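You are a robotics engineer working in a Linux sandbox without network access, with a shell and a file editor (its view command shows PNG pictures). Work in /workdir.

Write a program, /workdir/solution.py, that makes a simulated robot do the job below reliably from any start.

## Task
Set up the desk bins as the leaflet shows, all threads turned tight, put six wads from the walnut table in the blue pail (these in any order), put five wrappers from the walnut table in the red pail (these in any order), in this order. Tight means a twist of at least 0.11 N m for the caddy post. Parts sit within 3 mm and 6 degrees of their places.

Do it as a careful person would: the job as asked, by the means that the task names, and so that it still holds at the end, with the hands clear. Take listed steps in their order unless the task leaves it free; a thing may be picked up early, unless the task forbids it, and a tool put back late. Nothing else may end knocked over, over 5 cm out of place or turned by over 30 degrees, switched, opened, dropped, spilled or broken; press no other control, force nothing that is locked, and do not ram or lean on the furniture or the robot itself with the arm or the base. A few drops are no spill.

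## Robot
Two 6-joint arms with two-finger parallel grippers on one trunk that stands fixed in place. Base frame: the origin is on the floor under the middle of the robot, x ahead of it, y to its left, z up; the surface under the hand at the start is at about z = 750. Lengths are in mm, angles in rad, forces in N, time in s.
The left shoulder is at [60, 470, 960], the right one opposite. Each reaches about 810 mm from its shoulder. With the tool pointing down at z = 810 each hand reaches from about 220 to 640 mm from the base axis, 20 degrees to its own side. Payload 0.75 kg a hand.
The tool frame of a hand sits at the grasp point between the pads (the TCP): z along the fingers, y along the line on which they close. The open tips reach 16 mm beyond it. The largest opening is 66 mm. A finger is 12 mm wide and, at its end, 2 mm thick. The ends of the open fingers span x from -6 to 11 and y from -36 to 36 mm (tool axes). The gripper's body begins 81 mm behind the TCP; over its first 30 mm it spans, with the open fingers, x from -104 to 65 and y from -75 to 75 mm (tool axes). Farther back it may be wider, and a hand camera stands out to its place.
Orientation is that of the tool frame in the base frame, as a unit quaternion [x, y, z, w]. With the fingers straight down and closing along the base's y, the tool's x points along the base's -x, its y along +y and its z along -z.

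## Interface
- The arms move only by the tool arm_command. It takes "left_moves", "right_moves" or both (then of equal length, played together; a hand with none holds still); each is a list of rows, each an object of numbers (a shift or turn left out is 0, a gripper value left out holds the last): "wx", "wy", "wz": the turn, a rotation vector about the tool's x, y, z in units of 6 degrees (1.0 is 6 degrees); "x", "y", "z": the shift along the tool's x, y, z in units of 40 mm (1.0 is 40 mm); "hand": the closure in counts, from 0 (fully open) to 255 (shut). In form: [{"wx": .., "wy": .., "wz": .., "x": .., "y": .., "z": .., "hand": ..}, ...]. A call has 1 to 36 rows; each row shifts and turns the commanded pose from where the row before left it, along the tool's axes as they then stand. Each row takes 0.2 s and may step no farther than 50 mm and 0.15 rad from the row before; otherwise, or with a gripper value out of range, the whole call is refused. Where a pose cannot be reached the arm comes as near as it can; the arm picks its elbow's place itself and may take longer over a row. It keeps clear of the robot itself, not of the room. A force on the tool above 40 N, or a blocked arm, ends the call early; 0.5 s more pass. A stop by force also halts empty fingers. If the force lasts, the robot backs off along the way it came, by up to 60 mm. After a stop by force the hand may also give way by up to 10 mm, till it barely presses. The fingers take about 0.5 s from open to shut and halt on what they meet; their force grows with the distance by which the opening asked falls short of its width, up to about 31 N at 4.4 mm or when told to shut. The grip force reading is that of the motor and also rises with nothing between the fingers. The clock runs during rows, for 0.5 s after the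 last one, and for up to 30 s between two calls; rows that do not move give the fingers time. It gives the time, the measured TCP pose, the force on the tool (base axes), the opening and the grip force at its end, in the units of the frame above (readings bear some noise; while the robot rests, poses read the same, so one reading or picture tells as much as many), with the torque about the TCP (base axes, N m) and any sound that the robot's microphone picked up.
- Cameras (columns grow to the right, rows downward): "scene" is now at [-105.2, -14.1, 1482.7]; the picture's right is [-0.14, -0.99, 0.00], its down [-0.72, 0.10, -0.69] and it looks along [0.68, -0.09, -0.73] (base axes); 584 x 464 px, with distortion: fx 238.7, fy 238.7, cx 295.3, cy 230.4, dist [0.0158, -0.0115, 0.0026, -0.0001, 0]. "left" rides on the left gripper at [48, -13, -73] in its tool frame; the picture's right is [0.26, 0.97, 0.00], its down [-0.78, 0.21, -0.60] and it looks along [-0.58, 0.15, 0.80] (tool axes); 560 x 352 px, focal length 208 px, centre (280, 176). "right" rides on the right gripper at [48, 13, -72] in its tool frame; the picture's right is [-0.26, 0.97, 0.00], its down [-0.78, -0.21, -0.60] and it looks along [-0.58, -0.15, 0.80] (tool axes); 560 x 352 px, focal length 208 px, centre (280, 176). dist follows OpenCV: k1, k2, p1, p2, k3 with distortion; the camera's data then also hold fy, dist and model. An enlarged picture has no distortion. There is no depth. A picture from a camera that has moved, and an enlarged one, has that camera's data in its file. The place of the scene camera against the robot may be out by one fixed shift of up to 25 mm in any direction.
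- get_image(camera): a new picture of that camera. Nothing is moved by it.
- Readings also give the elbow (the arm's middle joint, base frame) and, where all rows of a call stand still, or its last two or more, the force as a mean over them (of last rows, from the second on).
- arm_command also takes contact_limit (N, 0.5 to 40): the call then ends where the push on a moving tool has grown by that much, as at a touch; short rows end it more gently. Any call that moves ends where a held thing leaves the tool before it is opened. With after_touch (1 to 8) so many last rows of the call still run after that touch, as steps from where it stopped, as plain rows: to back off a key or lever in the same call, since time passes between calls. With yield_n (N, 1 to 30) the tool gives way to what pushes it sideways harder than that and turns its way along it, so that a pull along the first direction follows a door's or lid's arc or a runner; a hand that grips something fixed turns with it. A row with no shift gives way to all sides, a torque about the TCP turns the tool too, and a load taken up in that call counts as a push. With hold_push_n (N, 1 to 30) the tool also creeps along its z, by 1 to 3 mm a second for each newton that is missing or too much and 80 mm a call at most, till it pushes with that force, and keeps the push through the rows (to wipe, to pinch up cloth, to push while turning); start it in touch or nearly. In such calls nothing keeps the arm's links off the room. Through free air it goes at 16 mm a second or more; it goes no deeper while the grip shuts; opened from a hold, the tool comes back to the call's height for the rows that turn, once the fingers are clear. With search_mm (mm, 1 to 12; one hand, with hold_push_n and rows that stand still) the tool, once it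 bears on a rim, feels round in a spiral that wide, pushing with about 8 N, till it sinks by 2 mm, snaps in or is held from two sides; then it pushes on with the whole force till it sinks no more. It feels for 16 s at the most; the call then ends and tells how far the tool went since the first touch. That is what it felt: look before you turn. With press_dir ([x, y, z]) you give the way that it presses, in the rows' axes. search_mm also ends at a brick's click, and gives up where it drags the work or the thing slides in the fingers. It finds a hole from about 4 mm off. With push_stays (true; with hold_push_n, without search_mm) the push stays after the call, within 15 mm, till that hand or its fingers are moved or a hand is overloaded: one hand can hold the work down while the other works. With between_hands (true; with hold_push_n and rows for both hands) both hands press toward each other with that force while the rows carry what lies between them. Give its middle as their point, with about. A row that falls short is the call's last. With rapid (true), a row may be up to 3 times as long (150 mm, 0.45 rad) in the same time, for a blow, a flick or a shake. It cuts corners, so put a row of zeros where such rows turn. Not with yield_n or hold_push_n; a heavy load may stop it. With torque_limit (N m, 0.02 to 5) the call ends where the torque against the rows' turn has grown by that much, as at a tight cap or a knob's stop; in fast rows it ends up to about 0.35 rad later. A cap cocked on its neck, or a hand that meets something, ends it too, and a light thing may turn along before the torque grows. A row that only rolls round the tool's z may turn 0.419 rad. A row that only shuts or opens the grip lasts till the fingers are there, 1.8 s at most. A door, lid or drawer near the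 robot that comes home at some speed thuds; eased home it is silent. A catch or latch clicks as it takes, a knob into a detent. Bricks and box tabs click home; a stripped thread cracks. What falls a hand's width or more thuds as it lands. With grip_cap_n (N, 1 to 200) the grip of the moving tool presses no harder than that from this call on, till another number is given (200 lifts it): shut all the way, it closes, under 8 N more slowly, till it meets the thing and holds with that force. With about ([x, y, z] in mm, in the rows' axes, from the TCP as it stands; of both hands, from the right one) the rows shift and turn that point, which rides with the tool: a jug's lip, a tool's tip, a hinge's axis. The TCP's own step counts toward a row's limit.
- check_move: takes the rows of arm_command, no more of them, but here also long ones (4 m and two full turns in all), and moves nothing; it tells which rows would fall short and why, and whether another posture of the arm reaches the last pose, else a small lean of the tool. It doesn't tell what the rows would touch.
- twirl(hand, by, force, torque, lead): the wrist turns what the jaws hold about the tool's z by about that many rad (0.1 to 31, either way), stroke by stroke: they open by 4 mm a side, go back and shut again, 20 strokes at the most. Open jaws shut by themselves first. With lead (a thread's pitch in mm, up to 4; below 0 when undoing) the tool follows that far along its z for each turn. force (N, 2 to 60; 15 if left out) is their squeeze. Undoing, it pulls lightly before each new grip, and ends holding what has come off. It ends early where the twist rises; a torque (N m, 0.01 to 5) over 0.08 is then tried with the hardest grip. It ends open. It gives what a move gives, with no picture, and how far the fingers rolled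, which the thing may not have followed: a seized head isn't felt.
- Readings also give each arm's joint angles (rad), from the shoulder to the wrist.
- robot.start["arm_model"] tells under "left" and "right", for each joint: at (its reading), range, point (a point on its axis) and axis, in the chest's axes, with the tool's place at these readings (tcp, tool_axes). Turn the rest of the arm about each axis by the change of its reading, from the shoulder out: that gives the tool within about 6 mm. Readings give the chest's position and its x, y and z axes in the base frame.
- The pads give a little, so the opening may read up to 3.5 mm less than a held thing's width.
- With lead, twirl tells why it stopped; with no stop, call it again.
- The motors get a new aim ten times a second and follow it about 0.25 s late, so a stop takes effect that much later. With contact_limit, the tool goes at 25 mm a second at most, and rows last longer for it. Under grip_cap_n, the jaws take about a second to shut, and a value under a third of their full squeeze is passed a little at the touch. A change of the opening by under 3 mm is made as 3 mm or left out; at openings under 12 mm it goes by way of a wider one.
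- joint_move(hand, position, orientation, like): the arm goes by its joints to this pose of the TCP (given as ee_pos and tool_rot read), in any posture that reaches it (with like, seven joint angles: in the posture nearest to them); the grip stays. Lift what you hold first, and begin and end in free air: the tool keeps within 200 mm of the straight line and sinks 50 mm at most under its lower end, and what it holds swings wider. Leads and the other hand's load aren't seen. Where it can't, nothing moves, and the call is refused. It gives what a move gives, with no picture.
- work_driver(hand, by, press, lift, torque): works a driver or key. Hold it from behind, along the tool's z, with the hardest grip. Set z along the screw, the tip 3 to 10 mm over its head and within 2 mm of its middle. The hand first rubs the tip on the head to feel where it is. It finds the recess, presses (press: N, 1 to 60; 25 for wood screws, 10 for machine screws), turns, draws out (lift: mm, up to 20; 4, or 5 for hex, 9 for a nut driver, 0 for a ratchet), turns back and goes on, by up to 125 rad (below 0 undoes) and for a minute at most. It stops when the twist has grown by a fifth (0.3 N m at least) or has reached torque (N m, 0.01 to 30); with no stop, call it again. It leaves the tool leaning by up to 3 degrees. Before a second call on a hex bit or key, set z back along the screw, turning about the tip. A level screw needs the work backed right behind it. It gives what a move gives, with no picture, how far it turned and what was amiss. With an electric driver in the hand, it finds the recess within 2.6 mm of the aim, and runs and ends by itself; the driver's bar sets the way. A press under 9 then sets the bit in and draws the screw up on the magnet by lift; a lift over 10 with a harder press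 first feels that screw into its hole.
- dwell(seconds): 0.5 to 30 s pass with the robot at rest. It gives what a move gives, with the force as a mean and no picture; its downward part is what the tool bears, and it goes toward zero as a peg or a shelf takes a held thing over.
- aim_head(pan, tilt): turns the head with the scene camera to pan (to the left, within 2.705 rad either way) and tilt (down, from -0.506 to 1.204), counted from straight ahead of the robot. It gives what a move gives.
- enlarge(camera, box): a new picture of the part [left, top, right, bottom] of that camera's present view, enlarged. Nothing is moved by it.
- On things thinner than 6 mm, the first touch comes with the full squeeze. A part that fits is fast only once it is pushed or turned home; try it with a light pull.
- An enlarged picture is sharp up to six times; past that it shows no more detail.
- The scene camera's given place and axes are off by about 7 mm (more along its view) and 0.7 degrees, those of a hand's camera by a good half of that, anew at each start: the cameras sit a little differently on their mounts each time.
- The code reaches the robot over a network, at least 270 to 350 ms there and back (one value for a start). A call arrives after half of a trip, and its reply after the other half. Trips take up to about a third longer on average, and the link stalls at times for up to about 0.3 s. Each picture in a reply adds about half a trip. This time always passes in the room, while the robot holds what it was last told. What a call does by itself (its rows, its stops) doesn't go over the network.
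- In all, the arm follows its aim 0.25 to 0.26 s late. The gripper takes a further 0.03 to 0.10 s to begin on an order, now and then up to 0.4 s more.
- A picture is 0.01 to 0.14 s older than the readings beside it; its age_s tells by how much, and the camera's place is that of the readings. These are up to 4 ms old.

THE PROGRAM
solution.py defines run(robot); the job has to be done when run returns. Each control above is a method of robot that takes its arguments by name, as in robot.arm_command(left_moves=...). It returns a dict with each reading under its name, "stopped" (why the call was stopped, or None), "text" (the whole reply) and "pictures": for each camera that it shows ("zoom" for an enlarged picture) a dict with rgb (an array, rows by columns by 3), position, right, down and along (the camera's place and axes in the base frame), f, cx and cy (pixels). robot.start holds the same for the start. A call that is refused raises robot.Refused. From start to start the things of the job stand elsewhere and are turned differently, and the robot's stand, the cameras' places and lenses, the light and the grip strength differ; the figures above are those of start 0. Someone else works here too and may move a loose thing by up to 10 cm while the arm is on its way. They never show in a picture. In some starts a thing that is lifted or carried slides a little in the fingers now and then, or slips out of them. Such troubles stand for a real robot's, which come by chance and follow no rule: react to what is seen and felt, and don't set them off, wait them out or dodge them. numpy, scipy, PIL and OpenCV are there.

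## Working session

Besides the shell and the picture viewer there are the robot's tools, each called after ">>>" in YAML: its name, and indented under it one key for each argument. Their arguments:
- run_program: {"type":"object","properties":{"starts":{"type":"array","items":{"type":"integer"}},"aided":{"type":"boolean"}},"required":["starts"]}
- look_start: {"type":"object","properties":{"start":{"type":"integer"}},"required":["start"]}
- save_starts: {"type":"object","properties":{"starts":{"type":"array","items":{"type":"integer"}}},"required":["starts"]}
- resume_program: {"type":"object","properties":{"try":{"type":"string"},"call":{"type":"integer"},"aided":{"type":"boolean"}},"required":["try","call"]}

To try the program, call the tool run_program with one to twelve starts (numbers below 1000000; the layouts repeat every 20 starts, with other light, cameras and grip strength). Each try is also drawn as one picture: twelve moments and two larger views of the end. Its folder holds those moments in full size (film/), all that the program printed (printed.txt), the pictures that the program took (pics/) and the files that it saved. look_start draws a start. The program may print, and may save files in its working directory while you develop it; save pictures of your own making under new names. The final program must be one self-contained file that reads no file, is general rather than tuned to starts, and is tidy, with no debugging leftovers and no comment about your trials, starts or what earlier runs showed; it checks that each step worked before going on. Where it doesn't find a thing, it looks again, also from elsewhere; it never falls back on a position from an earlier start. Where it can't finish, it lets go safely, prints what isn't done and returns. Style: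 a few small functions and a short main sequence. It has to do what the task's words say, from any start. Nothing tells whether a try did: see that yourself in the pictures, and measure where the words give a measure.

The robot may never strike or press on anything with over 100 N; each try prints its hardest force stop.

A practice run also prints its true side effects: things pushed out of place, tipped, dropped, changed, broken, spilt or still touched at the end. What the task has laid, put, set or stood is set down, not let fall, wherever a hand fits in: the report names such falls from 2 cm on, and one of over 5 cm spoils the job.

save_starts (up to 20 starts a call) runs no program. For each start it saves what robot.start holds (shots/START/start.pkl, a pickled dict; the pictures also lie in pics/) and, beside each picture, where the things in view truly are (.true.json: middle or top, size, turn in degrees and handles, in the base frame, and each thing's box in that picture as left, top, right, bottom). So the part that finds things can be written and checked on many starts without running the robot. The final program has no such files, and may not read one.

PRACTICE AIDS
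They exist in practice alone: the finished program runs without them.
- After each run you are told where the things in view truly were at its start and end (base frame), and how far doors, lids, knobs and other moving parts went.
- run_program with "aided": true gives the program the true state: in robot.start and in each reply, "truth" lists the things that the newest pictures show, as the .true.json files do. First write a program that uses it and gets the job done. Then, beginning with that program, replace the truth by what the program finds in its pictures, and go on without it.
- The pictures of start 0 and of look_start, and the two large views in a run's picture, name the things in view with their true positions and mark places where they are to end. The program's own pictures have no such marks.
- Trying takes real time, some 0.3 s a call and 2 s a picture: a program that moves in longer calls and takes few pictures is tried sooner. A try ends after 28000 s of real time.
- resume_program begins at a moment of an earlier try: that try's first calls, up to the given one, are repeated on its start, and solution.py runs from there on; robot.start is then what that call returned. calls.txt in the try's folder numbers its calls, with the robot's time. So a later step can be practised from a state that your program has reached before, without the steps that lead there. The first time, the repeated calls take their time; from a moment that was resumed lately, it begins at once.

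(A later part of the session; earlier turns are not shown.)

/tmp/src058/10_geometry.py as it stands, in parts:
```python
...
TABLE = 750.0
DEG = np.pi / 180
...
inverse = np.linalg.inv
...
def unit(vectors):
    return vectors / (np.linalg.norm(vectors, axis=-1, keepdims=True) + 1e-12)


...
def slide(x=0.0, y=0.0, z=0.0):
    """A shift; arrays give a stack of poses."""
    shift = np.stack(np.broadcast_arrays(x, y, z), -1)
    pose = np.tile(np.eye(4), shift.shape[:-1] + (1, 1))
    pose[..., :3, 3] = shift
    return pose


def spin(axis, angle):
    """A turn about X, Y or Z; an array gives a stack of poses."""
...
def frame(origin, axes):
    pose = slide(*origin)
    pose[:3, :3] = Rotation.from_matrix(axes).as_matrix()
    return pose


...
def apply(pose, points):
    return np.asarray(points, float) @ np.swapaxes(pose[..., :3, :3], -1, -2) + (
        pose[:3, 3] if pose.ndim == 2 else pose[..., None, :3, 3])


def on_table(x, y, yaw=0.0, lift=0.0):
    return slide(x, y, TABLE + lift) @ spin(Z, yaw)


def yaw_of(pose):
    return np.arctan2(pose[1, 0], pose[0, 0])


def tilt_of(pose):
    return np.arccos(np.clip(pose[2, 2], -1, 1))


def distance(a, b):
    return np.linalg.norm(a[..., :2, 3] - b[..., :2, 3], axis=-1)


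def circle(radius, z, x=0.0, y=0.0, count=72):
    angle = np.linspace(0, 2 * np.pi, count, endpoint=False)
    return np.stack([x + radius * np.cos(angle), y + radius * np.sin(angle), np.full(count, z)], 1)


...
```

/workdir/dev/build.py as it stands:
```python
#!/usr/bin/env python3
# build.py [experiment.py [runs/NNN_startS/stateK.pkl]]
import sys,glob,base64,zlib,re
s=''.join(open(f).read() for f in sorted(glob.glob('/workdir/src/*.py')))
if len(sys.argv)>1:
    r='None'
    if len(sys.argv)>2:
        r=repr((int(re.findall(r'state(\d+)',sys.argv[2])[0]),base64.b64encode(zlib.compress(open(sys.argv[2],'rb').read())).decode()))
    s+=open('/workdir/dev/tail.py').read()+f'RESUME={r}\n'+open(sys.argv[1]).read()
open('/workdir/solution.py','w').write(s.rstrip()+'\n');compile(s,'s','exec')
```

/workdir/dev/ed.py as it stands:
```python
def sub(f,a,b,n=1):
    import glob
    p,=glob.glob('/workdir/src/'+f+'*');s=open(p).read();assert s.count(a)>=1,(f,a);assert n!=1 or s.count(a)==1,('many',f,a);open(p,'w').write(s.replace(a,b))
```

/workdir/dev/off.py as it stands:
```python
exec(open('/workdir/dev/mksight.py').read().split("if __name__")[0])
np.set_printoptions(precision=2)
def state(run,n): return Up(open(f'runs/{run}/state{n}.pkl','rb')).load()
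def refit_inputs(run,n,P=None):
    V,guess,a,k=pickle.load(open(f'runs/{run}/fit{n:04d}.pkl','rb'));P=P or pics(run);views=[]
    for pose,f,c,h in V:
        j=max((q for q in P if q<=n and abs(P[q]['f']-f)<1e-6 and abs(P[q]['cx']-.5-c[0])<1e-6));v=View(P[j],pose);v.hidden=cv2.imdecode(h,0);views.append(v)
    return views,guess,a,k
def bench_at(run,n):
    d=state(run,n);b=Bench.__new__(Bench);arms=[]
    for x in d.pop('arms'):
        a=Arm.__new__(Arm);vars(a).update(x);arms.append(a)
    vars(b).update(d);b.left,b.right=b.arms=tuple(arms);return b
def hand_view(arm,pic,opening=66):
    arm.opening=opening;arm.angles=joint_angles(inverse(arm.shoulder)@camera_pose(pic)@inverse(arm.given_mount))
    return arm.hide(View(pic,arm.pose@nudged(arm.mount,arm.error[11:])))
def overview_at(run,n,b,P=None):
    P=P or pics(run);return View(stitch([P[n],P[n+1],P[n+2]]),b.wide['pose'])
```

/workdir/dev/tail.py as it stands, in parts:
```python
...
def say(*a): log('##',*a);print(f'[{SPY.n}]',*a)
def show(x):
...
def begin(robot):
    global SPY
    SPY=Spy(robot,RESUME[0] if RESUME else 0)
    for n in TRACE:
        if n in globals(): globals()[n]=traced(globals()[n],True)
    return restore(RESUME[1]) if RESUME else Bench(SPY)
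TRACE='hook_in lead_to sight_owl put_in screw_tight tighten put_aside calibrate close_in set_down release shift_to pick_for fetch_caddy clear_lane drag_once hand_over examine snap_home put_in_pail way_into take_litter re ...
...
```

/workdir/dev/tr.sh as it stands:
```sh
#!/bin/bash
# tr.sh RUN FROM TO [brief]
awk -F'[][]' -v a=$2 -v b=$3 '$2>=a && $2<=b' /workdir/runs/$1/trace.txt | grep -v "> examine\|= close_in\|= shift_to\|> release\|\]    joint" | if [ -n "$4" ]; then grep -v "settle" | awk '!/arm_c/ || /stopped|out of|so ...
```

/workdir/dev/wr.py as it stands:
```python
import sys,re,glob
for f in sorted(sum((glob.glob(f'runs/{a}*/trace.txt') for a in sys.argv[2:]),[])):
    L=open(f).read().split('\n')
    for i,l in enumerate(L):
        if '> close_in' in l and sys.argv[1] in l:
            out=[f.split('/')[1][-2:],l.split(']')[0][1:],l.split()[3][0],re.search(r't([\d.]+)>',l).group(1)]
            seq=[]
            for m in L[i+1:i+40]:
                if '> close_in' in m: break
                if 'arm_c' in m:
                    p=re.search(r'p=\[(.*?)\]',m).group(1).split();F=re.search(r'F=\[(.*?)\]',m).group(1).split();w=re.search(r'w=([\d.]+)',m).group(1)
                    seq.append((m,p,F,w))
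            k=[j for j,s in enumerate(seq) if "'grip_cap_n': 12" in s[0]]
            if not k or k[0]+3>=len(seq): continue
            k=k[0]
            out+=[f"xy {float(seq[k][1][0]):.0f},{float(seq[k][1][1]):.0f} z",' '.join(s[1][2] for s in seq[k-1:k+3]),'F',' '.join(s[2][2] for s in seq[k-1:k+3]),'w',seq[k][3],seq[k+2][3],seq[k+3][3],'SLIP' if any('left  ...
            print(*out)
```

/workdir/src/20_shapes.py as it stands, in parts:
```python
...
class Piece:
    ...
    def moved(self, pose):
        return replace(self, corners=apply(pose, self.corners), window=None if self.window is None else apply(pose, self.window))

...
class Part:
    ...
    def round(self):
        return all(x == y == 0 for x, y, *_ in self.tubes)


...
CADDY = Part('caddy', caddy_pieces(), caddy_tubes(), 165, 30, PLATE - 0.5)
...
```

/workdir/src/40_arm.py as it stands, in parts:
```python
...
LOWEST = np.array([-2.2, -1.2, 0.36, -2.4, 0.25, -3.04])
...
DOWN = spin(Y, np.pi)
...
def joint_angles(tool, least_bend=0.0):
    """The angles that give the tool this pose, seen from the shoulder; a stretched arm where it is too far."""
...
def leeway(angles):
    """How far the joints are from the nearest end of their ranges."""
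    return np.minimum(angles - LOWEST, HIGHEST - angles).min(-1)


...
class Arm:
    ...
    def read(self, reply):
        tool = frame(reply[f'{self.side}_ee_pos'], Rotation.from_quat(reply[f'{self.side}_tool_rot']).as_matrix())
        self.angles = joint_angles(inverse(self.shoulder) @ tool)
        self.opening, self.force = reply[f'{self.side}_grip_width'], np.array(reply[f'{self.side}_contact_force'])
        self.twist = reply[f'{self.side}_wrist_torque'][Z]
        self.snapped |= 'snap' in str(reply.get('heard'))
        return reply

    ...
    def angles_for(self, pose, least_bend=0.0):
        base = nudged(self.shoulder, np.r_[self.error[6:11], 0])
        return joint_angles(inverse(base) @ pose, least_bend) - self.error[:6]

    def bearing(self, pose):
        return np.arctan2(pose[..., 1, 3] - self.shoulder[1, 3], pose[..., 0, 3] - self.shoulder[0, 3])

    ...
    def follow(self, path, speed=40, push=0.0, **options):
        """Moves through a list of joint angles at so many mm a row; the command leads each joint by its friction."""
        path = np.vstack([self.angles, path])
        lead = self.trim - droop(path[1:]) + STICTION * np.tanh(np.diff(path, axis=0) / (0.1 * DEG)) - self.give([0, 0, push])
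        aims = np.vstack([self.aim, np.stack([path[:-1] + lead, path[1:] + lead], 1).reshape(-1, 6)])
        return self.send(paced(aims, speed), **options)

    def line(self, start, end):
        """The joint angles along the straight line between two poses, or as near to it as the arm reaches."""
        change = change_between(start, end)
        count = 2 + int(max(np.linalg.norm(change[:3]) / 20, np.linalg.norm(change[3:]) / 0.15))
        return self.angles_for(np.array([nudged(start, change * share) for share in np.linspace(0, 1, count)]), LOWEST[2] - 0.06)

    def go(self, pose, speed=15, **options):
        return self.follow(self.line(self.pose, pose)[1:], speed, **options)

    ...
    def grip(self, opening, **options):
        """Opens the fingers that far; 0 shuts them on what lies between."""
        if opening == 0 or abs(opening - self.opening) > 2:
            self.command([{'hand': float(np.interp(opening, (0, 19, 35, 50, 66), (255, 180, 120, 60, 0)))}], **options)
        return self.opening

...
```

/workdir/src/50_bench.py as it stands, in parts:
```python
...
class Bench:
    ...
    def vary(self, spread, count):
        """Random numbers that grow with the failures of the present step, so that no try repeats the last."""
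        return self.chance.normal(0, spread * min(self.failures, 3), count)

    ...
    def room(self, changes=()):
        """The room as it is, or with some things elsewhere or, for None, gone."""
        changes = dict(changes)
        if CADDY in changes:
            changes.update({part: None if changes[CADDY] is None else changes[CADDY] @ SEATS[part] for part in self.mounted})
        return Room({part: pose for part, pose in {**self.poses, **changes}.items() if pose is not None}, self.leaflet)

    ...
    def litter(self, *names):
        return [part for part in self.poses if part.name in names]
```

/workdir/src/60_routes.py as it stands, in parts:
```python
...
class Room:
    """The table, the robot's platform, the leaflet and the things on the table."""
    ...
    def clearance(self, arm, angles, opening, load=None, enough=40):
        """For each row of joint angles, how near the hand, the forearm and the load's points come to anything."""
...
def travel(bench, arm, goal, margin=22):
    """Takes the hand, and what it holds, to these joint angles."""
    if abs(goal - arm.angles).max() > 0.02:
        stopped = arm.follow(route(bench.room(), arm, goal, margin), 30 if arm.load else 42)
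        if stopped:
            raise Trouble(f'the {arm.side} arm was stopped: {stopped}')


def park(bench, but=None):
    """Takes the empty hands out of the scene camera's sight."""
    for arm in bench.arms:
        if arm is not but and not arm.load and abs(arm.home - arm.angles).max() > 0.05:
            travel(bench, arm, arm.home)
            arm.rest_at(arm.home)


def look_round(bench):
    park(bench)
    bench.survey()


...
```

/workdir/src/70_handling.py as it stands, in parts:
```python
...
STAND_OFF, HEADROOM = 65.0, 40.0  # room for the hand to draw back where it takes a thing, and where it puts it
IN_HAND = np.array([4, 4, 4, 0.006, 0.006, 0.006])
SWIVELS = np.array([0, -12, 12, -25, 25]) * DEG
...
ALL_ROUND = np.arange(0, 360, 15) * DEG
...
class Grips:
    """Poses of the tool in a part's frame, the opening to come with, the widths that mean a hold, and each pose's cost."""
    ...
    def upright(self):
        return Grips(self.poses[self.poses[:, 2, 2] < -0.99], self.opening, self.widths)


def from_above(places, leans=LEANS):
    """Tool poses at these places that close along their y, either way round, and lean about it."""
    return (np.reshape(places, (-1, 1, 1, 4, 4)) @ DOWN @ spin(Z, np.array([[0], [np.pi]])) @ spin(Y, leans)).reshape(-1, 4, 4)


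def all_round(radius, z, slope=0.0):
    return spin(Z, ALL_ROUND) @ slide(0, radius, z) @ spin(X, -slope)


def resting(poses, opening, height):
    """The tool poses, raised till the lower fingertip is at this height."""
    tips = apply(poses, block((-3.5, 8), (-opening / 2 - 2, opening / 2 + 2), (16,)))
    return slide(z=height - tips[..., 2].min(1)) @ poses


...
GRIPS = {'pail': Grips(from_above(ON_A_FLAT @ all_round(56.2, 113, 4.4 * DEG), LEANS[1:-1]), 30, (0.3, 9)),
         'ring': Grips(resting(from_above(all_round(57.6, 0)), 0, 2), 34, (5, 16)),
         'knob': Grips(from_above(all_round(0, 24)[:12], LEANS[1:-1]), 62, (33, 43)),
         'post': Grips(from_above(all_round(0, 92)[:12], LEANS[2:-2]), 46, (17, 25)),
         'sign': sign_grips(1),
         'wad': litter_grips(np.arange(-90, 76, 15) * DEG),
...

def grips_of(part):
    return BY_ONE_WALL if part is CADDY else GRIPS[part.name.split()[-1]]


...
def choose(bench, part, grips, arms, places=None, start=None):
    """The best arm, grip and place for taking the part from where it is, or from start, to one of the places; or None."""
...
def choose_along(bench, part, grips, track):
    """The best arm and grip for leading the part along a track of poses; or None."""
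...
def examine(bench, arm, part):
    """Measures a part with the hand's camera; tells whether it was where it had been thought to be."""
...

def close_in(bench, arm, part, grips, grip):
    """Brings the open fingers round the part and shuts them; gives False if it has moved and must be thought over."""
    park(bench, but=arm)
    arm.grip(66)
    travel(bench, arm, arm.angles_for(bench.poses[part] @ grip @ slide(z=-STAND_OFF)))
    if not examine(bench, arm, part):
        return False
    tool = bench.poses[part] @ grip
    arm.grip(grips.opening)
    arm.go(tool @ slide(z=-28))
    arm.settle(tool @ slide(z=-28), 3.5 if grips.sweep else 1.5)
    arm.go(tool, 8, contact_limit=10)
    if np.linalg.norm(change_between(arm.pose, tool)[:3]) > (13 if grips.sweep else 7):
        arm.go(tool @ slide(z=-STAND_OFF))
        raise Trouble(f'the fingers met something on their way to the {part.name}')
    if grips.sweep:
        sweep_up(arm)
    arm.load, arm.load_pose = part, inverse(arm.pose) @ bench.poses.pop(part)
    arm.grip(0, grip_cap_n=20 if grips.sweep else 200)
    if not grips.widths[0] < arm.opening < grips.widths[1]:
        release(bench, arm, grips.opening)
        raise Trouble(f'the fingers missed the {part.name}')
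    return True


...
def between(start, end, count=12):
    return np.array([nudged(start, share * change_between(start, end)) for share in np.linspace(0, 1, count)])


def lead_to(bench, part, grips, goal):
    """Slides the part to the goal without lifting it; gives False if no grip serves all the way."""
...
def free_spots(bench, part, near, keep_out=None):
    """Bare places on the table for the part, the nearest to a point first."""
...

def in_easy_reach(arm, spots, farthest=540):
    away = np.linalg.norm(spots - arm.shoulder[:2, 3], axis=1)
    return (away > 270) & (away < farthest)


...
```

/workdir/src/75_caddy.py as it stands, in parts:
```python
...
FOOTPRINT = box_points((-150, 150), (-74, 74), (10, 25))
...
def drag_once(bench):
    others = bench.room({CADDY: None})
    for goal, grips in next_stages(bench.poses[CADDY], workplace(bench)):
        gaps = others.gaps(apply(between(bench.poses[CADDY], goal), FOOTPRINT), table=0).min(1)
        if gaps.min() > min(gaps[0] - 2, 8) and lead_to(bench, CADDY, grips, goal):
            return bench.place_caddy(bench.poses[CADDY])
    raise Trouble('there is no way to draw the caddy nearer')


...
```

View /tmp/m.png

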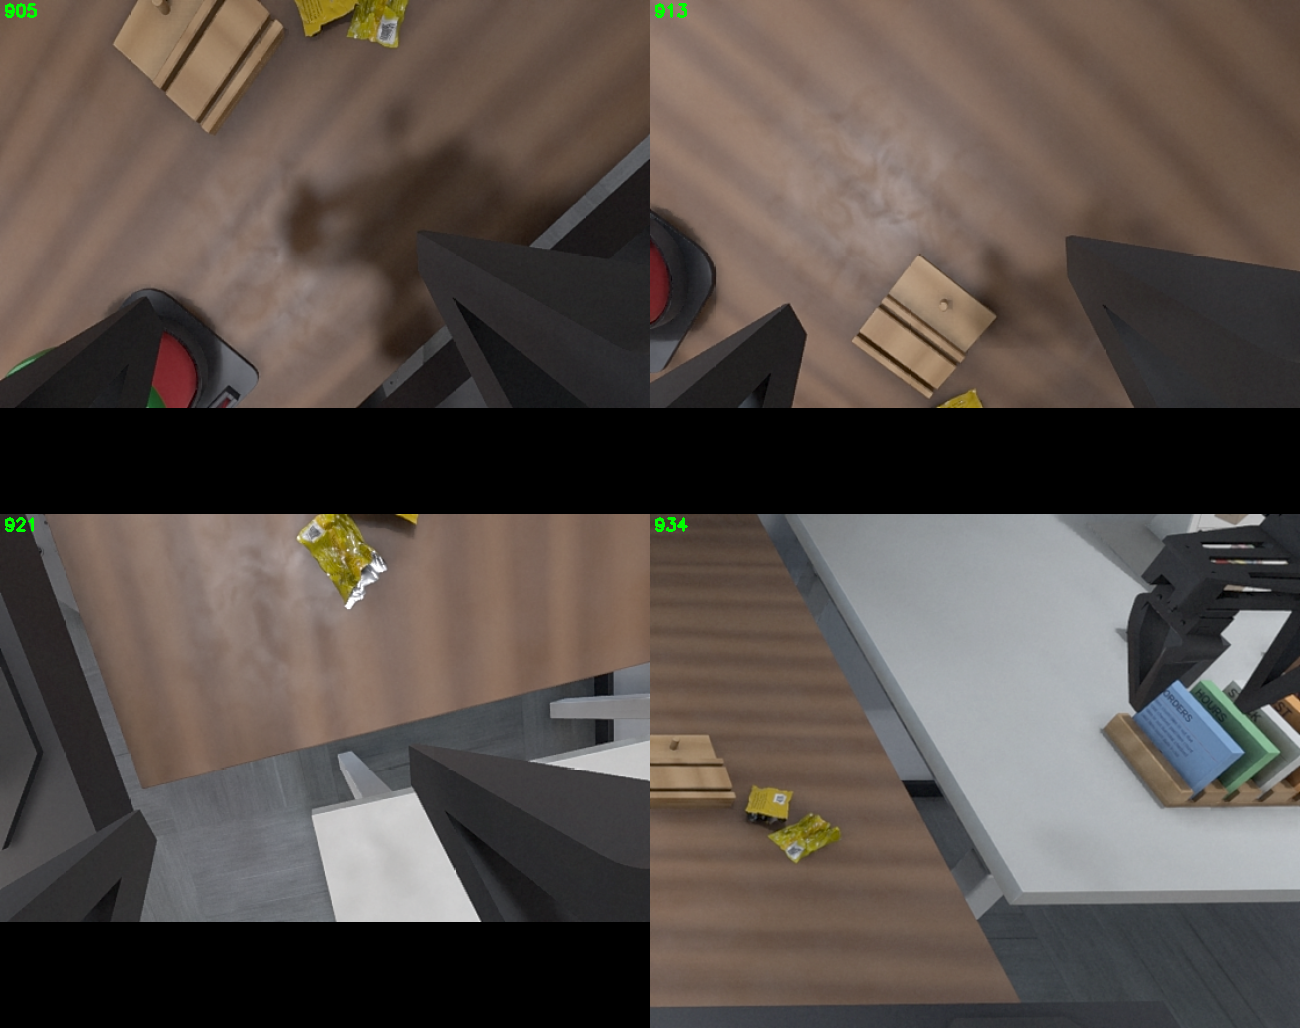

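```bash
cd /workdir && python3 dev/wr.py wad 05 | awk '{k=int($4/10+.5)*10; n[k]++; if($NF=="SLIP" || $(NF)<12) b[k]++} END{for(k in n) print k,n[k],b[k]+0}' | sort -n; python3 dev/wr.py wrapper 05 | awk '{k=int($4/10+.5)*10; n[k]++; if($NF=="SLIP" || $(NF)<12) b[k]++} END{for(k in n) print k,n[k],b[k]+0}' | sort -n;  python3 dev/wr.py wrapper 059 | head -40
```

```text
0 112 1
10 72 0
20 7 0
30 11 1
40 8 1
50 1 0
0 105 6
10 51 10
20 14 4
30 18 9
40 2 1
50 2 0
56 93 r 10.0 xy 355,-208 z 767.5 767.5 767.5 767.7 F 10. 11. 4. 0. w 38.8 38.4 38.4 
56 126 l 10.0 xy 432,222 z 765.6 765.5 765.4 765.8 F 6.6 7.4 3.6 2. w 36.5 36.1 36.1 
57 62 r 20.0 xy 290,114 z 773. 772.8 772.6 773. F 6.7 4.8 1.1 -0.1 w 39.5 39.2 39.2 
57 77 l 0.0 xy 296,216 z 765.9 766. 766.1 766.1 F 16.2 21.4 -0.9 0.4 w 53.8 38.0 38.0 
57 793 r 10.0 xy 329,-348 z 766.8 766.7 766.8 766.9 F 12.7 18. 7.4 4.2 w 39.5 39.2 39.2 SLIP
57 815 r 20.0 xy 416,-193 z 764.8 764.8 765.3 765.3 F 6.9 8.5 0.1 -0.7 w 39.0 38.8 38.8 
57 831 l 10.0 xy 273,328 z 767.7 767.5 767.6 767.6 F 19. 26.2 1.6 0.8 w 58.5 36.0 36.0 
57 850 l 0.0 xy 351,308 z 766.5 766.1 766.2 766.3 F 11.4 13. -0.1 0.4 w 38.5 38.0 38.0 
57 867 l 0.0 xy 441,406 z 766.7 766.4 766.4 766.5 F 6.9 13. 3.5 -0.8 w 37.8 33.5 33.5 
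58 66 r 0.0 xy 286,-68 z 770. 770.1 770.2 770.3 F 6.1 4.9 1.1 0.6 w 38.7 38.4 38.4 
58 95 r 0.0 xy 313,-222 z 767.9 767.9 768.1 767.8 F 5.9 14. -0.9 -1.1 w 42.9 39.0 39.0 
58 147 l 0.0 xy 514,156 z 767. 766.8 767.3 767.3 F 6.3 9. -1.7 -1.1 w 36.5 36.2 36.2 
59 62 r 10.0 xy 304,-124 z 764.4 764.5 764.3 764.6 F 8.1 15. -1.7 -1.1 w 36.5 33.2 33.2 
59 76 r 30.0 xy 367,83 z 759. 759. 759. 759. F 5.6 3.7 4.2 3.6 w 36.1 35.8 35.8 
59 91 r 0.0 xy 422,-67 z 765.6 765.4 765.3 765.3 F 7.2 7.2 1. -0.4 w 38.6 38.3 38.3 
59 836 r 10.0 xy 282,-325 z 766.1 766.1 766. 766. F 12.2 17.5 -1.6 0.5 w 37.7 33.2 33.1 
59 854 r 0.0 xy 347,-491 z 766.3 766.2 766.3 766.3 F 6.7 13.8 2.9 1.1 w 37.8 37.2 37.2 
59 871 r 0.0 xy 426,-363 z 765.7 765.5 765.8 765.8 F 6.4 11.7 -0.5 -0.4 w 37.1 35.9 35.9 
59 887 r 0.0 xy 498,-421 z 766.4 766. 766. 766.1 F 6.4 6.7 3.6 2.6 w 38.6 38.3 38.3 
60 108 r 0.0 xy 441,-189 z 765.9 765.8 765.9 766. F 5.6 6.9 0.4 -0.2 w 38.6 38.4 38.4 
60 124 l 0.0 xy 521,164 z 766.8 766.9 766.8 766.8 F 10. 9.3 5. 4.7 w 36.1 35.9 35.9 
60 164 r 0.0 xy 330,-276 z 765.7 765.8 765.9 766. F 9.8 14.3 1.1 0.2 w 38.6 38.2 38.2 
60 952 r 10.0 xy 350,-504 z 767. 766.9 767.3 767.3 F 9.8 18. 0.7 -0.8 w 42.8 37.0 37.0 
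60 968 r 0.0 xy 414,-445 z 766.1 765.7 765.8 765.9 F 7.4 11.3 5.6 1.1 w 38.6 38.4 38.4 
60 985 r 40.0 xy 692,-220 z 764.6 764.8 764.8 764.7 F 6.5 5.9 2.3 3.3 w 0.0 0.0 0.0 
60 1005 l 10.0 xy 508,376 z 766.8 766.8 766.8 766.7 F 8.7 9. 5.7 4.3 w 35.9 33.6 33.6 
60 1023 l 0.0 xy 455,227 z 766.7 766.5 766.5 767.6 F 7.3 4. 0.4 -0.7 w 36.6 36.3 36.3 
61 70 r 20.0 xy 318,106 z 762.5 762.3 762.3 762.3 F 5.9 4.1 1.7 1.6 w 36.1 35.9 35.7 
61 103 r 30.0 xy 439,72 z 763.6 763.2 764.1 763.8 F 6.7 5. -0.7 -0.8 w 39.5 39.3 39.3 SLIP
61 134 r 30.0 xy 423,63 z 762.7 763.3 766.2 766.7 F 8.9 4.9 4. 3.6 w 38.4 35.5 2.5 SLIP
61 163 r 30.0 xy 410,81 z 759.6 759.7 759.7 759.8 F 6.4 3.3 4. 6.6 w 39.7 39.3 36.1 SLIP
61 193 r 20.0 xy 408,83 z 760.9 760.6 765.5 766. F 8.7 10. -2. -2.1 w 40.1 39.7 39.7 SLIP
61 224 r 10.0 xy 475,-226 z 765.7 765.7 765.7 768.5 F 9. 6.5 3.9 2.5 w 37.4 0.0 16.0 SLIP
61 270 r 20.0 xy 510,-208 z 763.9 763.9 763.9 763.9 F 6.6 4.1 1.8 2.9 w 37.2 36.8 36.8 
61 289 l 0.0 xy 472,180 z 766.8 766.7 766.7 766.7 F 5.5 4.8 2.8 2.6 w 35.3 33.4 33.4 
61 342 r 0.0 xy 441,-294 z 765.6 765.5 765.5 765.5 F 10.5 16.3 -2. 1.2 w 40.5 12.8 12.6 
62 66 r 0.0 xy 284,-96 z 764.8 764.9 764.9 765. F 8.8 11.1 0.5 0.1 w 39.6 39.1 39.1 
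62 81 r 0.0 xy 327,-178 z 765.3 765.2 765.3 765.5 F 5.9 9.2 2.1 1.3 w 36.2 36.0 36.0 
62 98 r 10.0 xy 401,-292 z 766. 766.2 766.2 766.2 F 7.1 5.1 4.5 2.2 w 40.3 38.2 38.2 
62 131 l 0.0 xy 463,170 z 765.8 765.2 765.2 765.7 F 8.7 11.2 -0.2 -1.4 w 37.9 34.6 34.3 
```

```bash
cd /workdir && cp -r src /tmp/src_before_drag && cat > /tmp/e.py <<'E'
exec(open('dev/ed.py').read())
sub('70','''def close_in(bench, arm, part, grips, grip):
    """Brings the open fingers round the part and shuts them; gives False if it has moved and must be thought over."""
    park(bench, but=arm)
    arm.grip(66)
    travel(bench, arm, arm.angles_for(bench.poses[part] @ grip @ slide(z=-STAND_OFF)))
    if not examine(bench, arm, part):
        return False
    tool = bench.poses[part] @ grip
''','''def approach(bench, arm, part, grip):
    """Brings the open hand before the part and looks at it; gives False if it has moved and must be thought over."""
    park(bench, but=arm)
    arm.grip(66)
    travel(bench, arm, arm.angles_for(bench.poses[part] @ grip @ slide(z=-STAND_OFF)))
    return examine(bench, arm, part)


def close_in(bench, arm, part, grips, grip):
    """Brings the fingers round the part and shuts them; gives False if it has moved."""
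    if not approach(bench, arm, part, grip):
        return False
    tool = bench.poses[part] @ grip
''')
sub('70','''def in_easy_reach(''','''def stays_clear(room, track, points):
    """Tells whether these points, led along a track of poses, keep off all things or come no nearer to them."""
    gaps = room.gaps(apply(track, points), table=0).min(1)
    return gaps.min() > min(gaps[0] - 2, 8)


def draw_along(bench, arm, piece, grip, goal):
    """Sets the fingertips on a piece of litter and slides it to the goal."""
    if approach(bench, arm, piece, grip):
        tool = bench.poses[piece] @ grip
        arm.grip(ON_TOP.opening)
        arm.go(tool)
        arm.go(slide(z=-22) @ tool, 8, contact_limit=8)
        arm.follow(arm.line(arm.pose, slide(*(goal - bench.poses[piece])[:3, 3]) @ arm.pose)[1:], 12, push=2)
        arm.go(slide(z=35) @ arm.pose)
        bench.poses[piece] = goal


def draw_to(bench, piece, spots, suits):
    """Draws a piece of litter that the fingers cannot take to the first of the spots that suits; gives False if there is none."""
    start, kit = bench.poses[piece], Room(bench.kit(), bench.leaflet)
    tracks = (between(start, on_table(*spot, yaw_of(start)), 6) for spot in spots[::3])
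    clear = (track for track in tracks if stays_clear(kit, track, circle(piece.radius, 10, count=12)))
    for track in itertools.islice(clear, 30):
        choice = suits(track[-1]) and choose_along(bench, piece, ON_TOP, track)
        if choice:
            draw_along(bench, choice[0], piece, choice[1], track[-1])
            return True
    return False


def in_easy_reach(''')
sub('70','''

def grips_of(part):''','''ON_TOP = Grips(resting(from_above(all_round(0, 0)[:12]), 20, 31), 20, ())


def grips_of(part):''')
sub('75','''        gaps = others.gaps(apply(between(bench.poses[CADDY], goal), FOOTPRINT), table=0).min(1)
        if gaps.min() > min(gaps[0] - 2, 8) and lead_to(bench, CADDY, grips, goal):''','''        if stays_clear(others, between(bench.poses[CADDY], goal), FOOTPRINT) and lead_to(bench, CADDY, grips, goal):''')
E
python3 /tmp/e.py; cat > /tmp/x.py <<'E'
def run(robot):
  try:
    b=begin(robot);look_round(b)
    for k in range(3):
        P=b.litter('wrapper')
        say('known',[show(b.poses[p]) for p in P])
        if not P: break
        piece=max(P,key=lambda p:min(distance(b.poses[p],a.shoulder) for a in b.arms))
        if k and choose(b,piece,GRIPS['wrapper'].upright(),b.arms): say('takeable');break
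        t=time.process_time()
        spots=free_spots(b,piece,b.poses[piece][:2,3]);spots=spots[np.any([in_easy_reach(a,spots,560) for a in b.arms],0)]
        r=draw_to(b,piece,spots,lambda place:choose(b,piece,GRIPS['wrapper'].upright(),b.arms,start=place))
        say('drawn',r,show(b.poses[piece]),time.process_time()-t)
        look_round(b)
    say('DONE')
  except Exception: say(traceback.format_exc()[-700:])
TRACE+=['draw_along','choose_along']
E
cp /tmp/x.py dev/x4.py; python3 dev/build.py dev/x4.py runs/059_start57/state882.pkl
```

```text
(no output)
```

>>> resume_program:
  try: "059_start57"
  call: 882
  aided: true

```text
start 57: the program ran to its end; ended at 1598 s after 50 calls; force stops 0; side effects: none; picture: runs/061_start57/film.png
truly, at the start (base frame, mm): bin caddy middle [499.0, 137.0, 765.0], turned -75.0 degrees; blue pail middle [595.0, 380.0, 810.0], turned -86.0 degrees; blue sign middle [477.0, -309.0, 779.0], turned -101.0 degrees; red pail middle [595.0, -105.0, 810.0], turned -90.0 degrees; red sign middle [442.0, -302.0, 779.0], turned -101.0 degrees; caddy post middle [511.0, -315.0, 834.0], turned 79.0 degrees; carrying knob middle [439.0, 532.0, 767.0], turned 95.0 degrees; yellow pail ring middle [553.0, 655.0, 758.0], turned 162.0 degrees; green pail ring middle [620.0, -258.0, 758.0], turned -91.0 degrees; wad middle [735.0, 432.0, 761.0], turned -47.0 degrees; wad middle [477.0, -402.0, 763.0], turned -172.0 degrees; wad middle [422.0, -160.0, 762.0], turned 4.0 degrees; wad middle [376.0, -280.0, 763.0], turned 178.0 degrees; wad middle [559.0, 518.0, 762.0], turned 61.0 degrees; wad middle [360.0, 429.0, 763.0], turned -124.0 degrees; wrapper middle [442.0, 410.0, 760.0], turned -102.0 degrees
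truly, at the end (base frame, mm): bin caddy middle [341.0, -11.0, 765.0], turned -90.0 degrees; blue pail middle [356.0, 68.0, 818.0], turned -90.0 degrees; blue sign middle [280.0, 68.0, 779.0], turned -91.0 degrees; red pail middle [355.0, -93.0, 818.0], turned -88.0 degrees; red sign middle [280.0, -90.0, 779.0], turned -91.0 degrees; caddy post middle [355.0, -11.0, 842.0], turned -1.0 degrees; carrying knob middle [355.0, -11.0, 923.0], turned -25.0 degrees; yellow pail ring middle [356.0, 68.0, 874.0], turned 40.0 degrees; green pail ring middle [355.0, -93.0, 874.0], turned -65.0 degrees; wad middle [338.0, 43.0, 784.0], turned -175.0 degrees; blue pail top [356.0, 68.0, 762.0], turned -90.0 degrees; wad middle [353.0, 70.0, 775.0], turned 147.0 degrees; wad middle [375.0, 98.0, 780.0], turned -36.0 degrees; wad middle [370.0, 36.0, 778.0], turned -146.0 degrees; wad middle [390.0, 64.0, 783.0], turned 114.0 degrees; wad middle [354.0, 84.0, 798.0], turned -34.0 degrees
[889] known ['<[664.4 133.  750. ] y73.7 t0.0>']
[896] drawn True <[541. 185. 750.] y73.7 t0.0> 0.10654133199999993
[903] known ['<[664.5 133.1 750. ] y73.8 t0.0>']
[911] drawn True <[541. 185. 750.] y73.8 t0.0> 0.10117784800000029
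[917] known ['<[664.3 133.  750. ] y73.7 t0.0>']
[925] drawn True <[541. 185. 750.] y73.7 t0.0> 0.11217570499999985
[932] DONE
```

```bash
cd /workdir && dev/tr.sh 061_start57 889 912
```

```text
[889] fit caddy <[339.5 -4.3 750. ] y-89.9 t0.0> d [-8.2 -0.7 0. -0. 0. -0.2] share 0.61
[889] ## known ['<[664.4 133. 750. ] y73.7 t0.0>']
[889] > choose_along wrapper . a(6, 4, 4)
[889] = choose_along wrapper . a(6, 4, 4) -> (left,<[ 0. 0. 47.4] y45.0 t50.0>) 0.0s
[889] > draw_along left wrapper <[ 0. 0. 47.4] y45.0 t50.0> <[541. 185. 750.] y73.7 t0.0>
[890] arm_c l n=15 p=[638. 163.9 842.5] F=[-5.3 1.3 1.1] w=65.5 T=-0.08 t=1531.9
[891] = examine left wrapper -> True 0.0s
[892] arm_c l n=1 p=[640.2 163.5 843. ] F=[-5.7 1.4 0.9] w=20.5 T=0.07 t=1534.6
[893] arm_c l n=5 p=[656.5 136.3 796.7] F=[-7.8 1.9 1.6] w=20.5 T=0.07 t=1536.4 left hand out of reach, approached as far as the arm can: row 5 (row 5: joint 2 at its end (1 is at the shoulder); short by 3.0 mm
[894] arm_c l n=5 {'contact_limit': 8} p=[654.1 138. 789.5] F=[ 3. -0.7 0.5] w=20.5 T=-0.08 t=1537.7 left hand out of reach, approached as far as the arm can: row 2 (row 2: joint 2 at its end (1 is at the shoul
[895] arm_c l n=12 p=[524.4 177.5 780.4] F=[ 4.4 -1. -2.4] w=20.5 T=-0.1 t=1540.9
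[896] arm_c l n=3 p=[523.2 177.2 806.9] F=[ 2.1 -0.8 -4.3] w=20.5 T=0.06 t=1542.6
[896] ## drawn True <[541. 185. 750.] y73.7 t0.0> 0.10654133199999993
[897] arm_c l n=15 p=[ 286.8 517.3 1075. ] F=[ 3.1 -0.4 0.3] w=20.5 T=-0.01 t=1546.4
[902] fit caddy <[339.6 -4.2 750. ] y-89.9 t0.0> d [ 0.1 0.1 0. -0. 0. -0. ] share 0.60
[903] fit caddy <[339.5 -4.3 750. ] y-89.9 t0.0> d [-8.2 -0.7 0. -0. 0. -0.2] share 0.61
[903] ## known ['<[664.5 133.1 750. ] y73.8 t0.0>']
[903] > choose_along wrapper . a(6, 4, 4)
[903] = choose_along wrapper . a(6, 4, 4) -> (left,<[ 0. 0. 47.4] y45.0 t50.0>) 0.0s
[903] > draw_along left wrapper <[ 0. 0. 47.4] y45.0 t50.0> <[541. 185. 750.] y73.8 t0.0>
[904] arm_c l n=1 p=[ 280.6 520. 1077. ] F=[3. 1.2 2.1] w=66.0 T=0.01 t=1551.7
[905] arm_c l n=15 p=[638.7 161.4 841. ] F=[-5. 1.6 1.7] w=66.0 T=-0.1 t=1555.7
[906] = examine left wrapper -> True 0.0s
[907] arm_c l n=1 p=[640.1 161. 841.3] F=[-4.6 1.1 1.7] w=20.0 T=0.1 t=1558.6
[908] arm_c l n=5 p=[656.6 134.5 798.3] F=[-6.9 3.2 2.1] w=20.0 T=0.04 t=1560.5 left hand out of reach, approached as far as the arm can: row 5 (row 5: joint 2 at its end (1 is at the shoulder); short by 5.0 mm
[909] arm_c l n=5 {'contact_limit': 8} p=[655.3 135.9 794.3] F=[ 1.4 -0.1 1.8] w=20.0 T=-0.08 t=1561.8 left hand out of reach, approached as far as the arm can: row 2 (row 2: joint 2 at its end (1 is at the sho
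[910] arm_c l n=12 p=[521.7 180.7 783.4] F=[ 3. -1.4 -3.5] w=20.0 T=0.0 t=1565.3
[911] arm_c l n=4 p=[519.4 184.1 807.7] F=[ 4.3 -1.8 -3.5] w=20.0 T=0.12 t=1566.9
[911] ## drawn True <[541. 185. 750.] y73.8 t0.0> 0.10117784800000029
[912] arm_c l n=15 p=[ 285. 522. 1076.3] F=[ 2.2 -0.2 1.3] w=20.0 T=-0.02 t=1570.9
```

```bash
cd /workdir && grep -h "out of reach" runs/061_start57/trace.txt | cut -c1-600 | head -3; cat > /tmp/a.py <<'E'
exec(open('/workdir/dev/off.py').read())
S=pickle.load(open(sorted(glob.glob('shots/*/start.pkl'))[0],'rb'))
for j in S['arm_model']['left']['joints'] if 'joints' in S['arm_model']['left'] else S['arm_model']['left']: print(j)
print(S['left_joint angles'] if 'left_joint angles' in S else [k for k in S])
b=bench_at('059_start57',882);a=b.left;print(a.error[:6]/DEG,a.error[6:9])
start=on_table(664.4,133,73.7*DEG)
g=[p for p in ON_TOP.poses if abs(yaw_of(p)/DEG-45)<1 and abs(np.pi-tilt_of(p)-50*DEG)<.01]
for p in g:
    print(p[:3,2],a.angles_for(start@p),a.angles_for(slide(z=-22)@start@p))
E
python3 /tmp/a.py
```

```text
[893]    arm_c l n=5  p=[656.5 136.3 796.7] F=[-7.8  1.9  1.6] w=20.5 T=0.07 t=1536.4 left hand out of reach, approached as far as the arm can: row 5 (row 5: joint 2 at its end (1 is at the shoulder); short by 3.0 mm and 0.017 rad)
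[894]    arm_c l n=5 {'contact_limit': 8} p=[654.1 138.  789.5] F=[ 3.  -0.7  0.5] w=20.5 T=-0.08 t=1537.7 left hand out of reach, approached as far as the arm can: row 2 (row 2: joint 2 at its end (1 is at the shoulder); short by 7.0 mm and 0.0 rad)
[908]    arm_c l n=5  p=[656.6 134.5 798.3] F=[-6.9  3.2  2.1] w=20.0 T=0.04 t=1560.5 left hand out of reach, approached as far as the arm can: row 5 (row 5: joint 2 at its end (1 is at the shoulder); short by 5.0 mm and 0.017 rad)
at
range
point
axis
slides
tcp
tool_axes
[0.991, 0.679, 0.0, 0.885, 0.003, 1.597, 0.986]
[ 0.86  0.06 -0.38 -1.96 -1.08  0.13] [-8.28  7.47  0.85]
[-0.54 -0.54 -0.64] [-0.39  1.34  0.6  -0.86  0.7   1.26] [-0.39  1.38  0.58 -0.88  0.69  1.29]
[ 0.54  0.54 -0.64] [-0.62  1.61  0.01  0.51  2.3   0.63] [-0.62  1.64  0.01  0.5   2.28  0.61]
```

```bash
cd /workdir && cat > /tmp/a.py <<'E'
exec(open('/workdir/dev/off.py').read())
S=pickle.load(open(sorted(glob.glob('shots/*/start.pkl'))[0],'rb'))
m=S['arm_model']['left']
for k in ('at','range','point','axis'): print(k,m[k])
t=frame(S['left_ee_pos'],Rotation.from_quat(S['left_tool_rot']).as_matrix());print(joint_angles(inverse(slide(60,470,960))@t).round(3).tolist())
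import re
for f in sorted(glob.glob('runs/05*/trace.txt')):
    for l in open(f):
        if 'out of reach' in l: print(f[5:16],l[:90].replace('  ',' '),re.findall(r'\(row \d+: (.{0,70})',l)[:1])
E
python3 /tmp/a.py | cut -c1-230 | head -50
```

```text
at [0.99135, 0.67928, 0.0, 0.88436, 0.00279, 1.59785, 0.98541]
range [[-3.05433, 3.05433], [-1.81514, 1.22173], [0.0, 0.0], [0.03491, 3.10669], [-3.05433, 3.05433], [-1.8326, 2.19911], [-3.05433, 3.05433]]
point [[60.0, 470.0, -48.1], [60.0, 470.0, 0.0], [60.0, 470.0, 0.0], [188.6, 273.5, 196.0], [298.1, 106.2, 197.4], [352.8, 22.5, 198.1], [351.4, 24.1, 93.4]]
axis [[0.0, 0.0, -1.0], [0.8368, 0.5476, 0.0], [0.0, 0.0, 0.0], [0.8368, 0.5476, 0.0], [-0.5476, 0.8367, -0.0071], [0.8368, 0.5475, -0.0028], [0.0132, -0.0151, 0.9998]]
[-0.992, 0.876, 0.687, -0.001, 1.599, -0.986]
056_start41 [957]  arm_c r n=16 p=[ 368.3 -115.9 1104.9] F=[-1.1 -1.1 -0.6] w=6.9 T=-0.04 t=1586.7  ['joint 5 at its end (1 is at the shoulder); short by 1.0 mm and 0.105 r']
056_start41 [957] ! put_in the right arm was stopped: out of reach
 []
056_start41 [957] ! hook_in the right arm was stopped: out of reach
 []
056_start41 [957] ## trouble lay_ring green ring : the right arm was stopped: out of reach
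 []
058_start54 [845]  arm_c l n=5 p=[262.5 110.3 812.1] F=[-2.2 0.8 2.8] w=2.8 T=0.04 t=1399.5 left  ['joint 6 at its end (1 is at the shoulder); short by 3.0 mm and 0.07 ra']
058_start54 [846]  arm_c l n=11 p=[262.2 109.8 816.1] F=[-1.4 1.  2.2] w=2.8 T=0.07 t=1400.6 left ['joint 6 at its end (1 is at the shoulder); short by 3.0 mm and 0.035 r']
058_start54 [847]  arm_c l n=6 p=[264. 110. 809.9] F=[-2.6 1.5 2.4] w=2.8 T=0.08 t=1402.1 left  ['joint 6 at its end (1 is at the shoulder); short by 5.0 mm and 0.017 r']
058_start54 [848]  arm_c l n=4 p=[265.5 111. 807.1] F=[-5.1 6.6 13.8] w=2.8 T=0.43 t=1403.5 left  ['joint 6 at its end (1 is at the shoulder); short by 6.0 mm and 0.017 r']
059_start58 [753]  arm_c l n=2 p=[237. 112.2 820.9] F=[-0.9 2.5 2.4] w=2.9 T=0.02 t=1248.4 left  ["the arm would meet the robot's body; short by 6.0 mm and 0.0 rad)"]
059_start58 [754]  arm_c l n=11 p=[237.1 111.9 821.1] F=[-1.6 2.  2.2] w=2.9 T=-0.02 t=1249.5 lef ["the arm would meet the robot's body; short by 9.0 mm and 0.017 rad)"]
059_start58 [755]  arm_c l n=7 p=[237.1 111.9 820.4] F=[-0.8 2.2 2.3] w=2.9 T=-0.04 t=1250.5 left ["the arm would meet the robot's body; short by 4.0 mm and 0.0 rad)"]
059_start58 [756]  arm_c l n=6 p=[237.3 111.7 820.5] F=[-0.7 1.9 1.6] w=2.9 T=-0.01 t=1251.6 left ["the arm would meet the robot's body; short by 5.0 mm and 0.0 rad)"]
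059_start58 [759]  arm_c l n=3 p=[237.6 111.2 820.4] F=[-0.9 1.4 2.7] w=2.9 T=-0.02 t=1253.8 left ["the arm would meet the robot's body; short by 5.0 mm and 0.0 rad)"]
059_start58 [760]  arm_c l n=3 p=[237.7 111.1 820.5] F=[-1.2 1.  2.1] w=2.9 T=-0.05 t=1254.8 left ["the arm would meet the robot's body; short by 4.0 mm and 0.017 rad)"]
059_start58 [761]  arm_c l n=1 p=[237.8 111. 820.5] F=[-1.2 2.2 1.6] w=2.9 T=0.0 t=1255.9 left h ["the arm would meet the robot's body; short by 12.0 mm and 0.035 rad)"]
059_start58 [761] ! put_in the left arm was stopped: out of reach
 []
059_start58 [761] ! hook_in the left arm was stopped: out of reach
 []
059_start58 [761] ## trouble mount blue sign . : the left arm was stopped: out of reach
 []
059_start58 [773]  arm_c l n=2 p=[232.2 116. 821.9] F=[-1.5 2.2 2. ] w=2.9 T=-0.02 t=1273.6 left ["the arm would meet the robot's body; short by 9.0 mm and 0.035 rad)"]
059_start58 [774]  arm_c l n=11 p=[232.3 115.9 821.9] F=[-0.6 0.6 2.3] w=2.9 T=-0.02 t=1274.7 lef ["the arm would meet the robot's body; short by 14.0 mm and 0.087 rad)"]
059_start58 [775]  arm_c l n=9 p=[232.6 115.9 821.5] F=[-0.8 0.9 1.6] w=2.9 T=-0.02 t=1276.0 left ["the arm would meet the robot's body; short by 4.0 mm and 0.017 rad)"]
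059_start58 [776]  arm_c l n=7 p=[232.7 115.7 821.5] F=[-1.  0.8 2. ] w=2.9 T=-0.03 t=1277.0 left ["the arm would meet the robot's body; short by 4.0 mm and 0.0 rad)"]
059_start58 [779]  arm_c l n=4 p=[232.7 115.6 821.2] F=[-2.4 0.9 3.2] w=2.9 T=-0.01 t=1279.2 left ["the arm would meet the robot's body; short by 5.0 mm and 0.0 rad)"]
059_start58 [780]  arm_c l n=2 p=[232.9 115.5 821.3] F=[-0.6 2.  1. ] w=2.9 T=0.0 t=1280.2 left h ["the arm would meet the robot's body; short by 5.0 mm and 0.017 rad)"]
059_start58 [781]  arm_c l n=1 p=[233. 115.4 821.3] F=[-1.2 1.2 1.9] w=2.9 T=0.0 t=1281.3 left h ["the arm would meet the robot's body; short by 9.0 mm and 0.07 rad)"]
059_start58 [781] ! put_in the left arm was stopped: out of reach
 []
059_start58 [781] ! hook_in the left arm was stopped: out of reach
 []
059_start58 [781] ## trouble mount blue sign . : the left arm was stopped: out of reach
 []
```

```bash
cd /workdir && cat > /tmp/e.py <<'E'
exec(open('dev/ed.py').read())
s=open('src/70_handling.py').read()
a=s.index('def draw_along(');b=s.index('def in_easy_reach(')
s=s[:a]+'''def fingertip_path(bench, arm, track):
    """Tool poses that lead the fingertips over a track, leaning as far as the reach demands; or None."""
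    lean = np.interp(distance(track, arm.shoulder), (570, 690, 740), (0, 32 * DEG, 52 * DEG))
    tips = slide(*track[:, :2, 3].T, TABLE + OVER_LITTER) @ spin(Z, arm.bearing(track)) @ DOWN @ spin(Y, -lean)
    tools = tips @ spin(Z, ALL_ROUND[::2, None]) @ slide(z=-16)
    angles = arm.angles_for(np.stack([tools @ slide(z=-STAND_OFF), slide(z=-15) @ tools], 2))
    free = leeway(angles).min((1, 2)) * (abs(np.diff(angles, axis=1)).max((1, 2, 3)) < 0.8)
    gaps = Room(bench.kit(), bench.leaflet).clearance(arm, angles, 20, enough=15).reshape(len(tools), -1).min(1)
    merit = np.where((free > 0) & (gaps > 6), gaps / 15 + np.minimum(free, 0.3) + 0.2 * abs(np.cos(ALL_ROUND[::2])), 0)
    return tools[merit.argmax()] if merit.any() else None


def draw_along(bench, arm, piece, tools):
    """Sets the fingertips on a piece of litter and slides it along with them."""
    start = bench.poses[piece]
    if approach(bench, arm, piece, inverse(start) @ tools[0]):
        tools = slide(*(bench.poses[piece] - start)[:2, 3]) @ tools
        arm.grip(16)
        arm.go(tools[0])
        arm.go(slide(z=8 - OVER_LITTER) @ tools[0], 8, contact_limit=8)
        arm.follow(arm.angles_for(slide(z=(arm.pose - tools[0])[2, 3]) @ tools[1:], LOWEST[2]), 12, push=2)
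        arm.go(slide(z=35) @ arm.pose)
        bench.poses[piece] = slide(*(tools[-1] - tools[0])[:2, 3]) @ start


def draw_to(bench, piece, spots, suits):
    """Draws a piece of litter that the fingers cannot take to the first of the spots that suits; gives False if there is none."""
    start, kit = bench.poses[piece], Room(bench.kit(), bench.leaflet)
    tracks = (between(start, on_table(*spot, yaw_of(start)), 6) for spot in spots[::3])
    clear = (track for track in tracks if stays_clear(kit, track, circle(piece.radius, 10, count=12)))
    for track in itertools.islice(clear, 30):
        behind = slide(*8 * unit((track[0] - track[-1])[:2, 3]) + bench.vary(2, 2)) @ track
        for arm in sorted(bench.arms, key=lambda arm: distance(arm.shoulder, start)):
            tools = fingertip_path(bench, arm, behind)
            if tools is not None and suits(track[-1]):
                draw_along(bench, arm, piece, tools)
                return True
    return False


'''+s[b:]
open('src/70_handling.py','w').write(s)
sub('70','''ON_TOP = Grips(resting(from_above(all_round(0, 0)[:12]), 20, 31), 20, ())
''','''
''')
sub('70','''IN_HAND = ''','''OVER_LITTER = 32.0
IN_HAND = ''')
E
python3 /tmp/e.py; sed -i "s/TRACE+=.*/TRACE+=['draw_along']/" dev/x4.py; grep -n -B3 -A4 "def grips_of" src/70_handling.py; python3 dev/build.py dev/x4.py runs/059_start57/state882.pkl
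```

```text
63-
64-
65-
66:def grips_of(part):
67-    return BY_ONE_WALL if part is CADDY else GRIPS[part.name.split()[-1]]
68-
69-
70-def merits(bench, arm, part, place, grips, wanted, room=HEADROOM):
```

>>> resume_program:
  try: "059_start57"
  call: 882
  aided: true

```text
start 57: the program ran to its end; ended at 1600 s after 48 calls; force stops 0; side effects: none; picture: runs/062_start57/film.png
truly, at the start (base frame, mm): bin caddy middle [499.0, 137.0, 765.0], turned -75.0 degrees; blue pail middle [595.0, 380.0, 810.0], turned -86.0 degrees; blue sign middle [477.0, -309.0, 779.0], turned -101.0 degrees; red pail middle [595.0, -105.0, 810.0], turned -90.0 degrees; red sign middle [442.0, -302.0, 779.0], turned -101.0 degrees; caddy post middle [511.0, -315.0, 834.0], turned 79.0 degrees; carrying knob middle [439.0, 532.0, 767.0], turned 95.0 degrees; yellow pail ring middle [553.0, 655.0, 758.0], turned 162.0 degrees; green pail ring middle [620.0, -258.0, 758.0], turned -91.0 degrees; wad middle [735.0, 432.0, 761.0], turned -47.0 degrees; wad middle [477.0, -402.0, 763.0], turned -172.0 degrees; wad middle [422.0, -160.0, 762.0], turned 4.0 degrees; wad middle [376.0, -280.0, 763.0], turned 178.0 degrees; wad middle [559.0, 518.0, 762.0], turned 61.0 degrees; wad middle [360.0, 429.0, 763.0], turned -124.0 degrees; wrapper middle [442.0, 410.0, 760.0], turned -102.0 degrees
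truly, at the end (base frame, mm): bin caddy middle [341.0, -11.0, 765.0], turned -90.0 degrees; blue pail middle [356.0, 68.0, 818.0], turned -90.0 degrees; blue sign middle [280.0, 68.0, 779.0], turned -91.0 degrees; red pail middle [355.0, -93.0, 818.0], turned -88.0 degrees; red sign middle [280.0, -90.0, 779.0], turned -91.0 degrees; caddy post middle [355.0, -11.0, 842.0], turned -1.0 degrees; carrying knob middle [355.0, -11.0, 923.0], turned -25.0 degrees; yellow pail ring middle [356.0, 68.0, 874.0], turned 40.0 degrees; green pail ring middle [355.0, -93.0, 874.0], turned -65.0 degrees; wad middle [375.0, 98.0, 780.0], turned -36.0 degrees; wad middle [370.0, 36.0, 778.0], turned -146.0 degrees; wad middle [390.0, 64.0, 783.0], turned 114.0 degrees; wad middle [354.0, 84.0, 798.0], turned -34.0 degrees; wrapper middle [346.0, -105.0, 772.0], turned -29.0 degrees; red pail top [355.0, -93.0, 762.0], turned -88.0 degrees; wrapper middle [391.0, -102.0, 779.0], turned 82.0 degrees
[888] known ['<[663.1 131.3 750. ] y69.2 t0.0>']
[895] drawn True <[549.2 180.4 750. ] y69.2 t0.0> 0.07920378900000002
[901] known ['<[666.8 129.6 750. ] y70.5 t0.0>']
[909] drawn True <[549.5 180.2 750. ] y70.5 t0.0> 0.07882185200000014
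[915] known ['<[668.8 128.4 750. ] y71.6 t0.0>']
[923] drawn True <[549.7 180.1 750. ] y71.6 t0.0> 0.07900597000000009
[930] DONE
```

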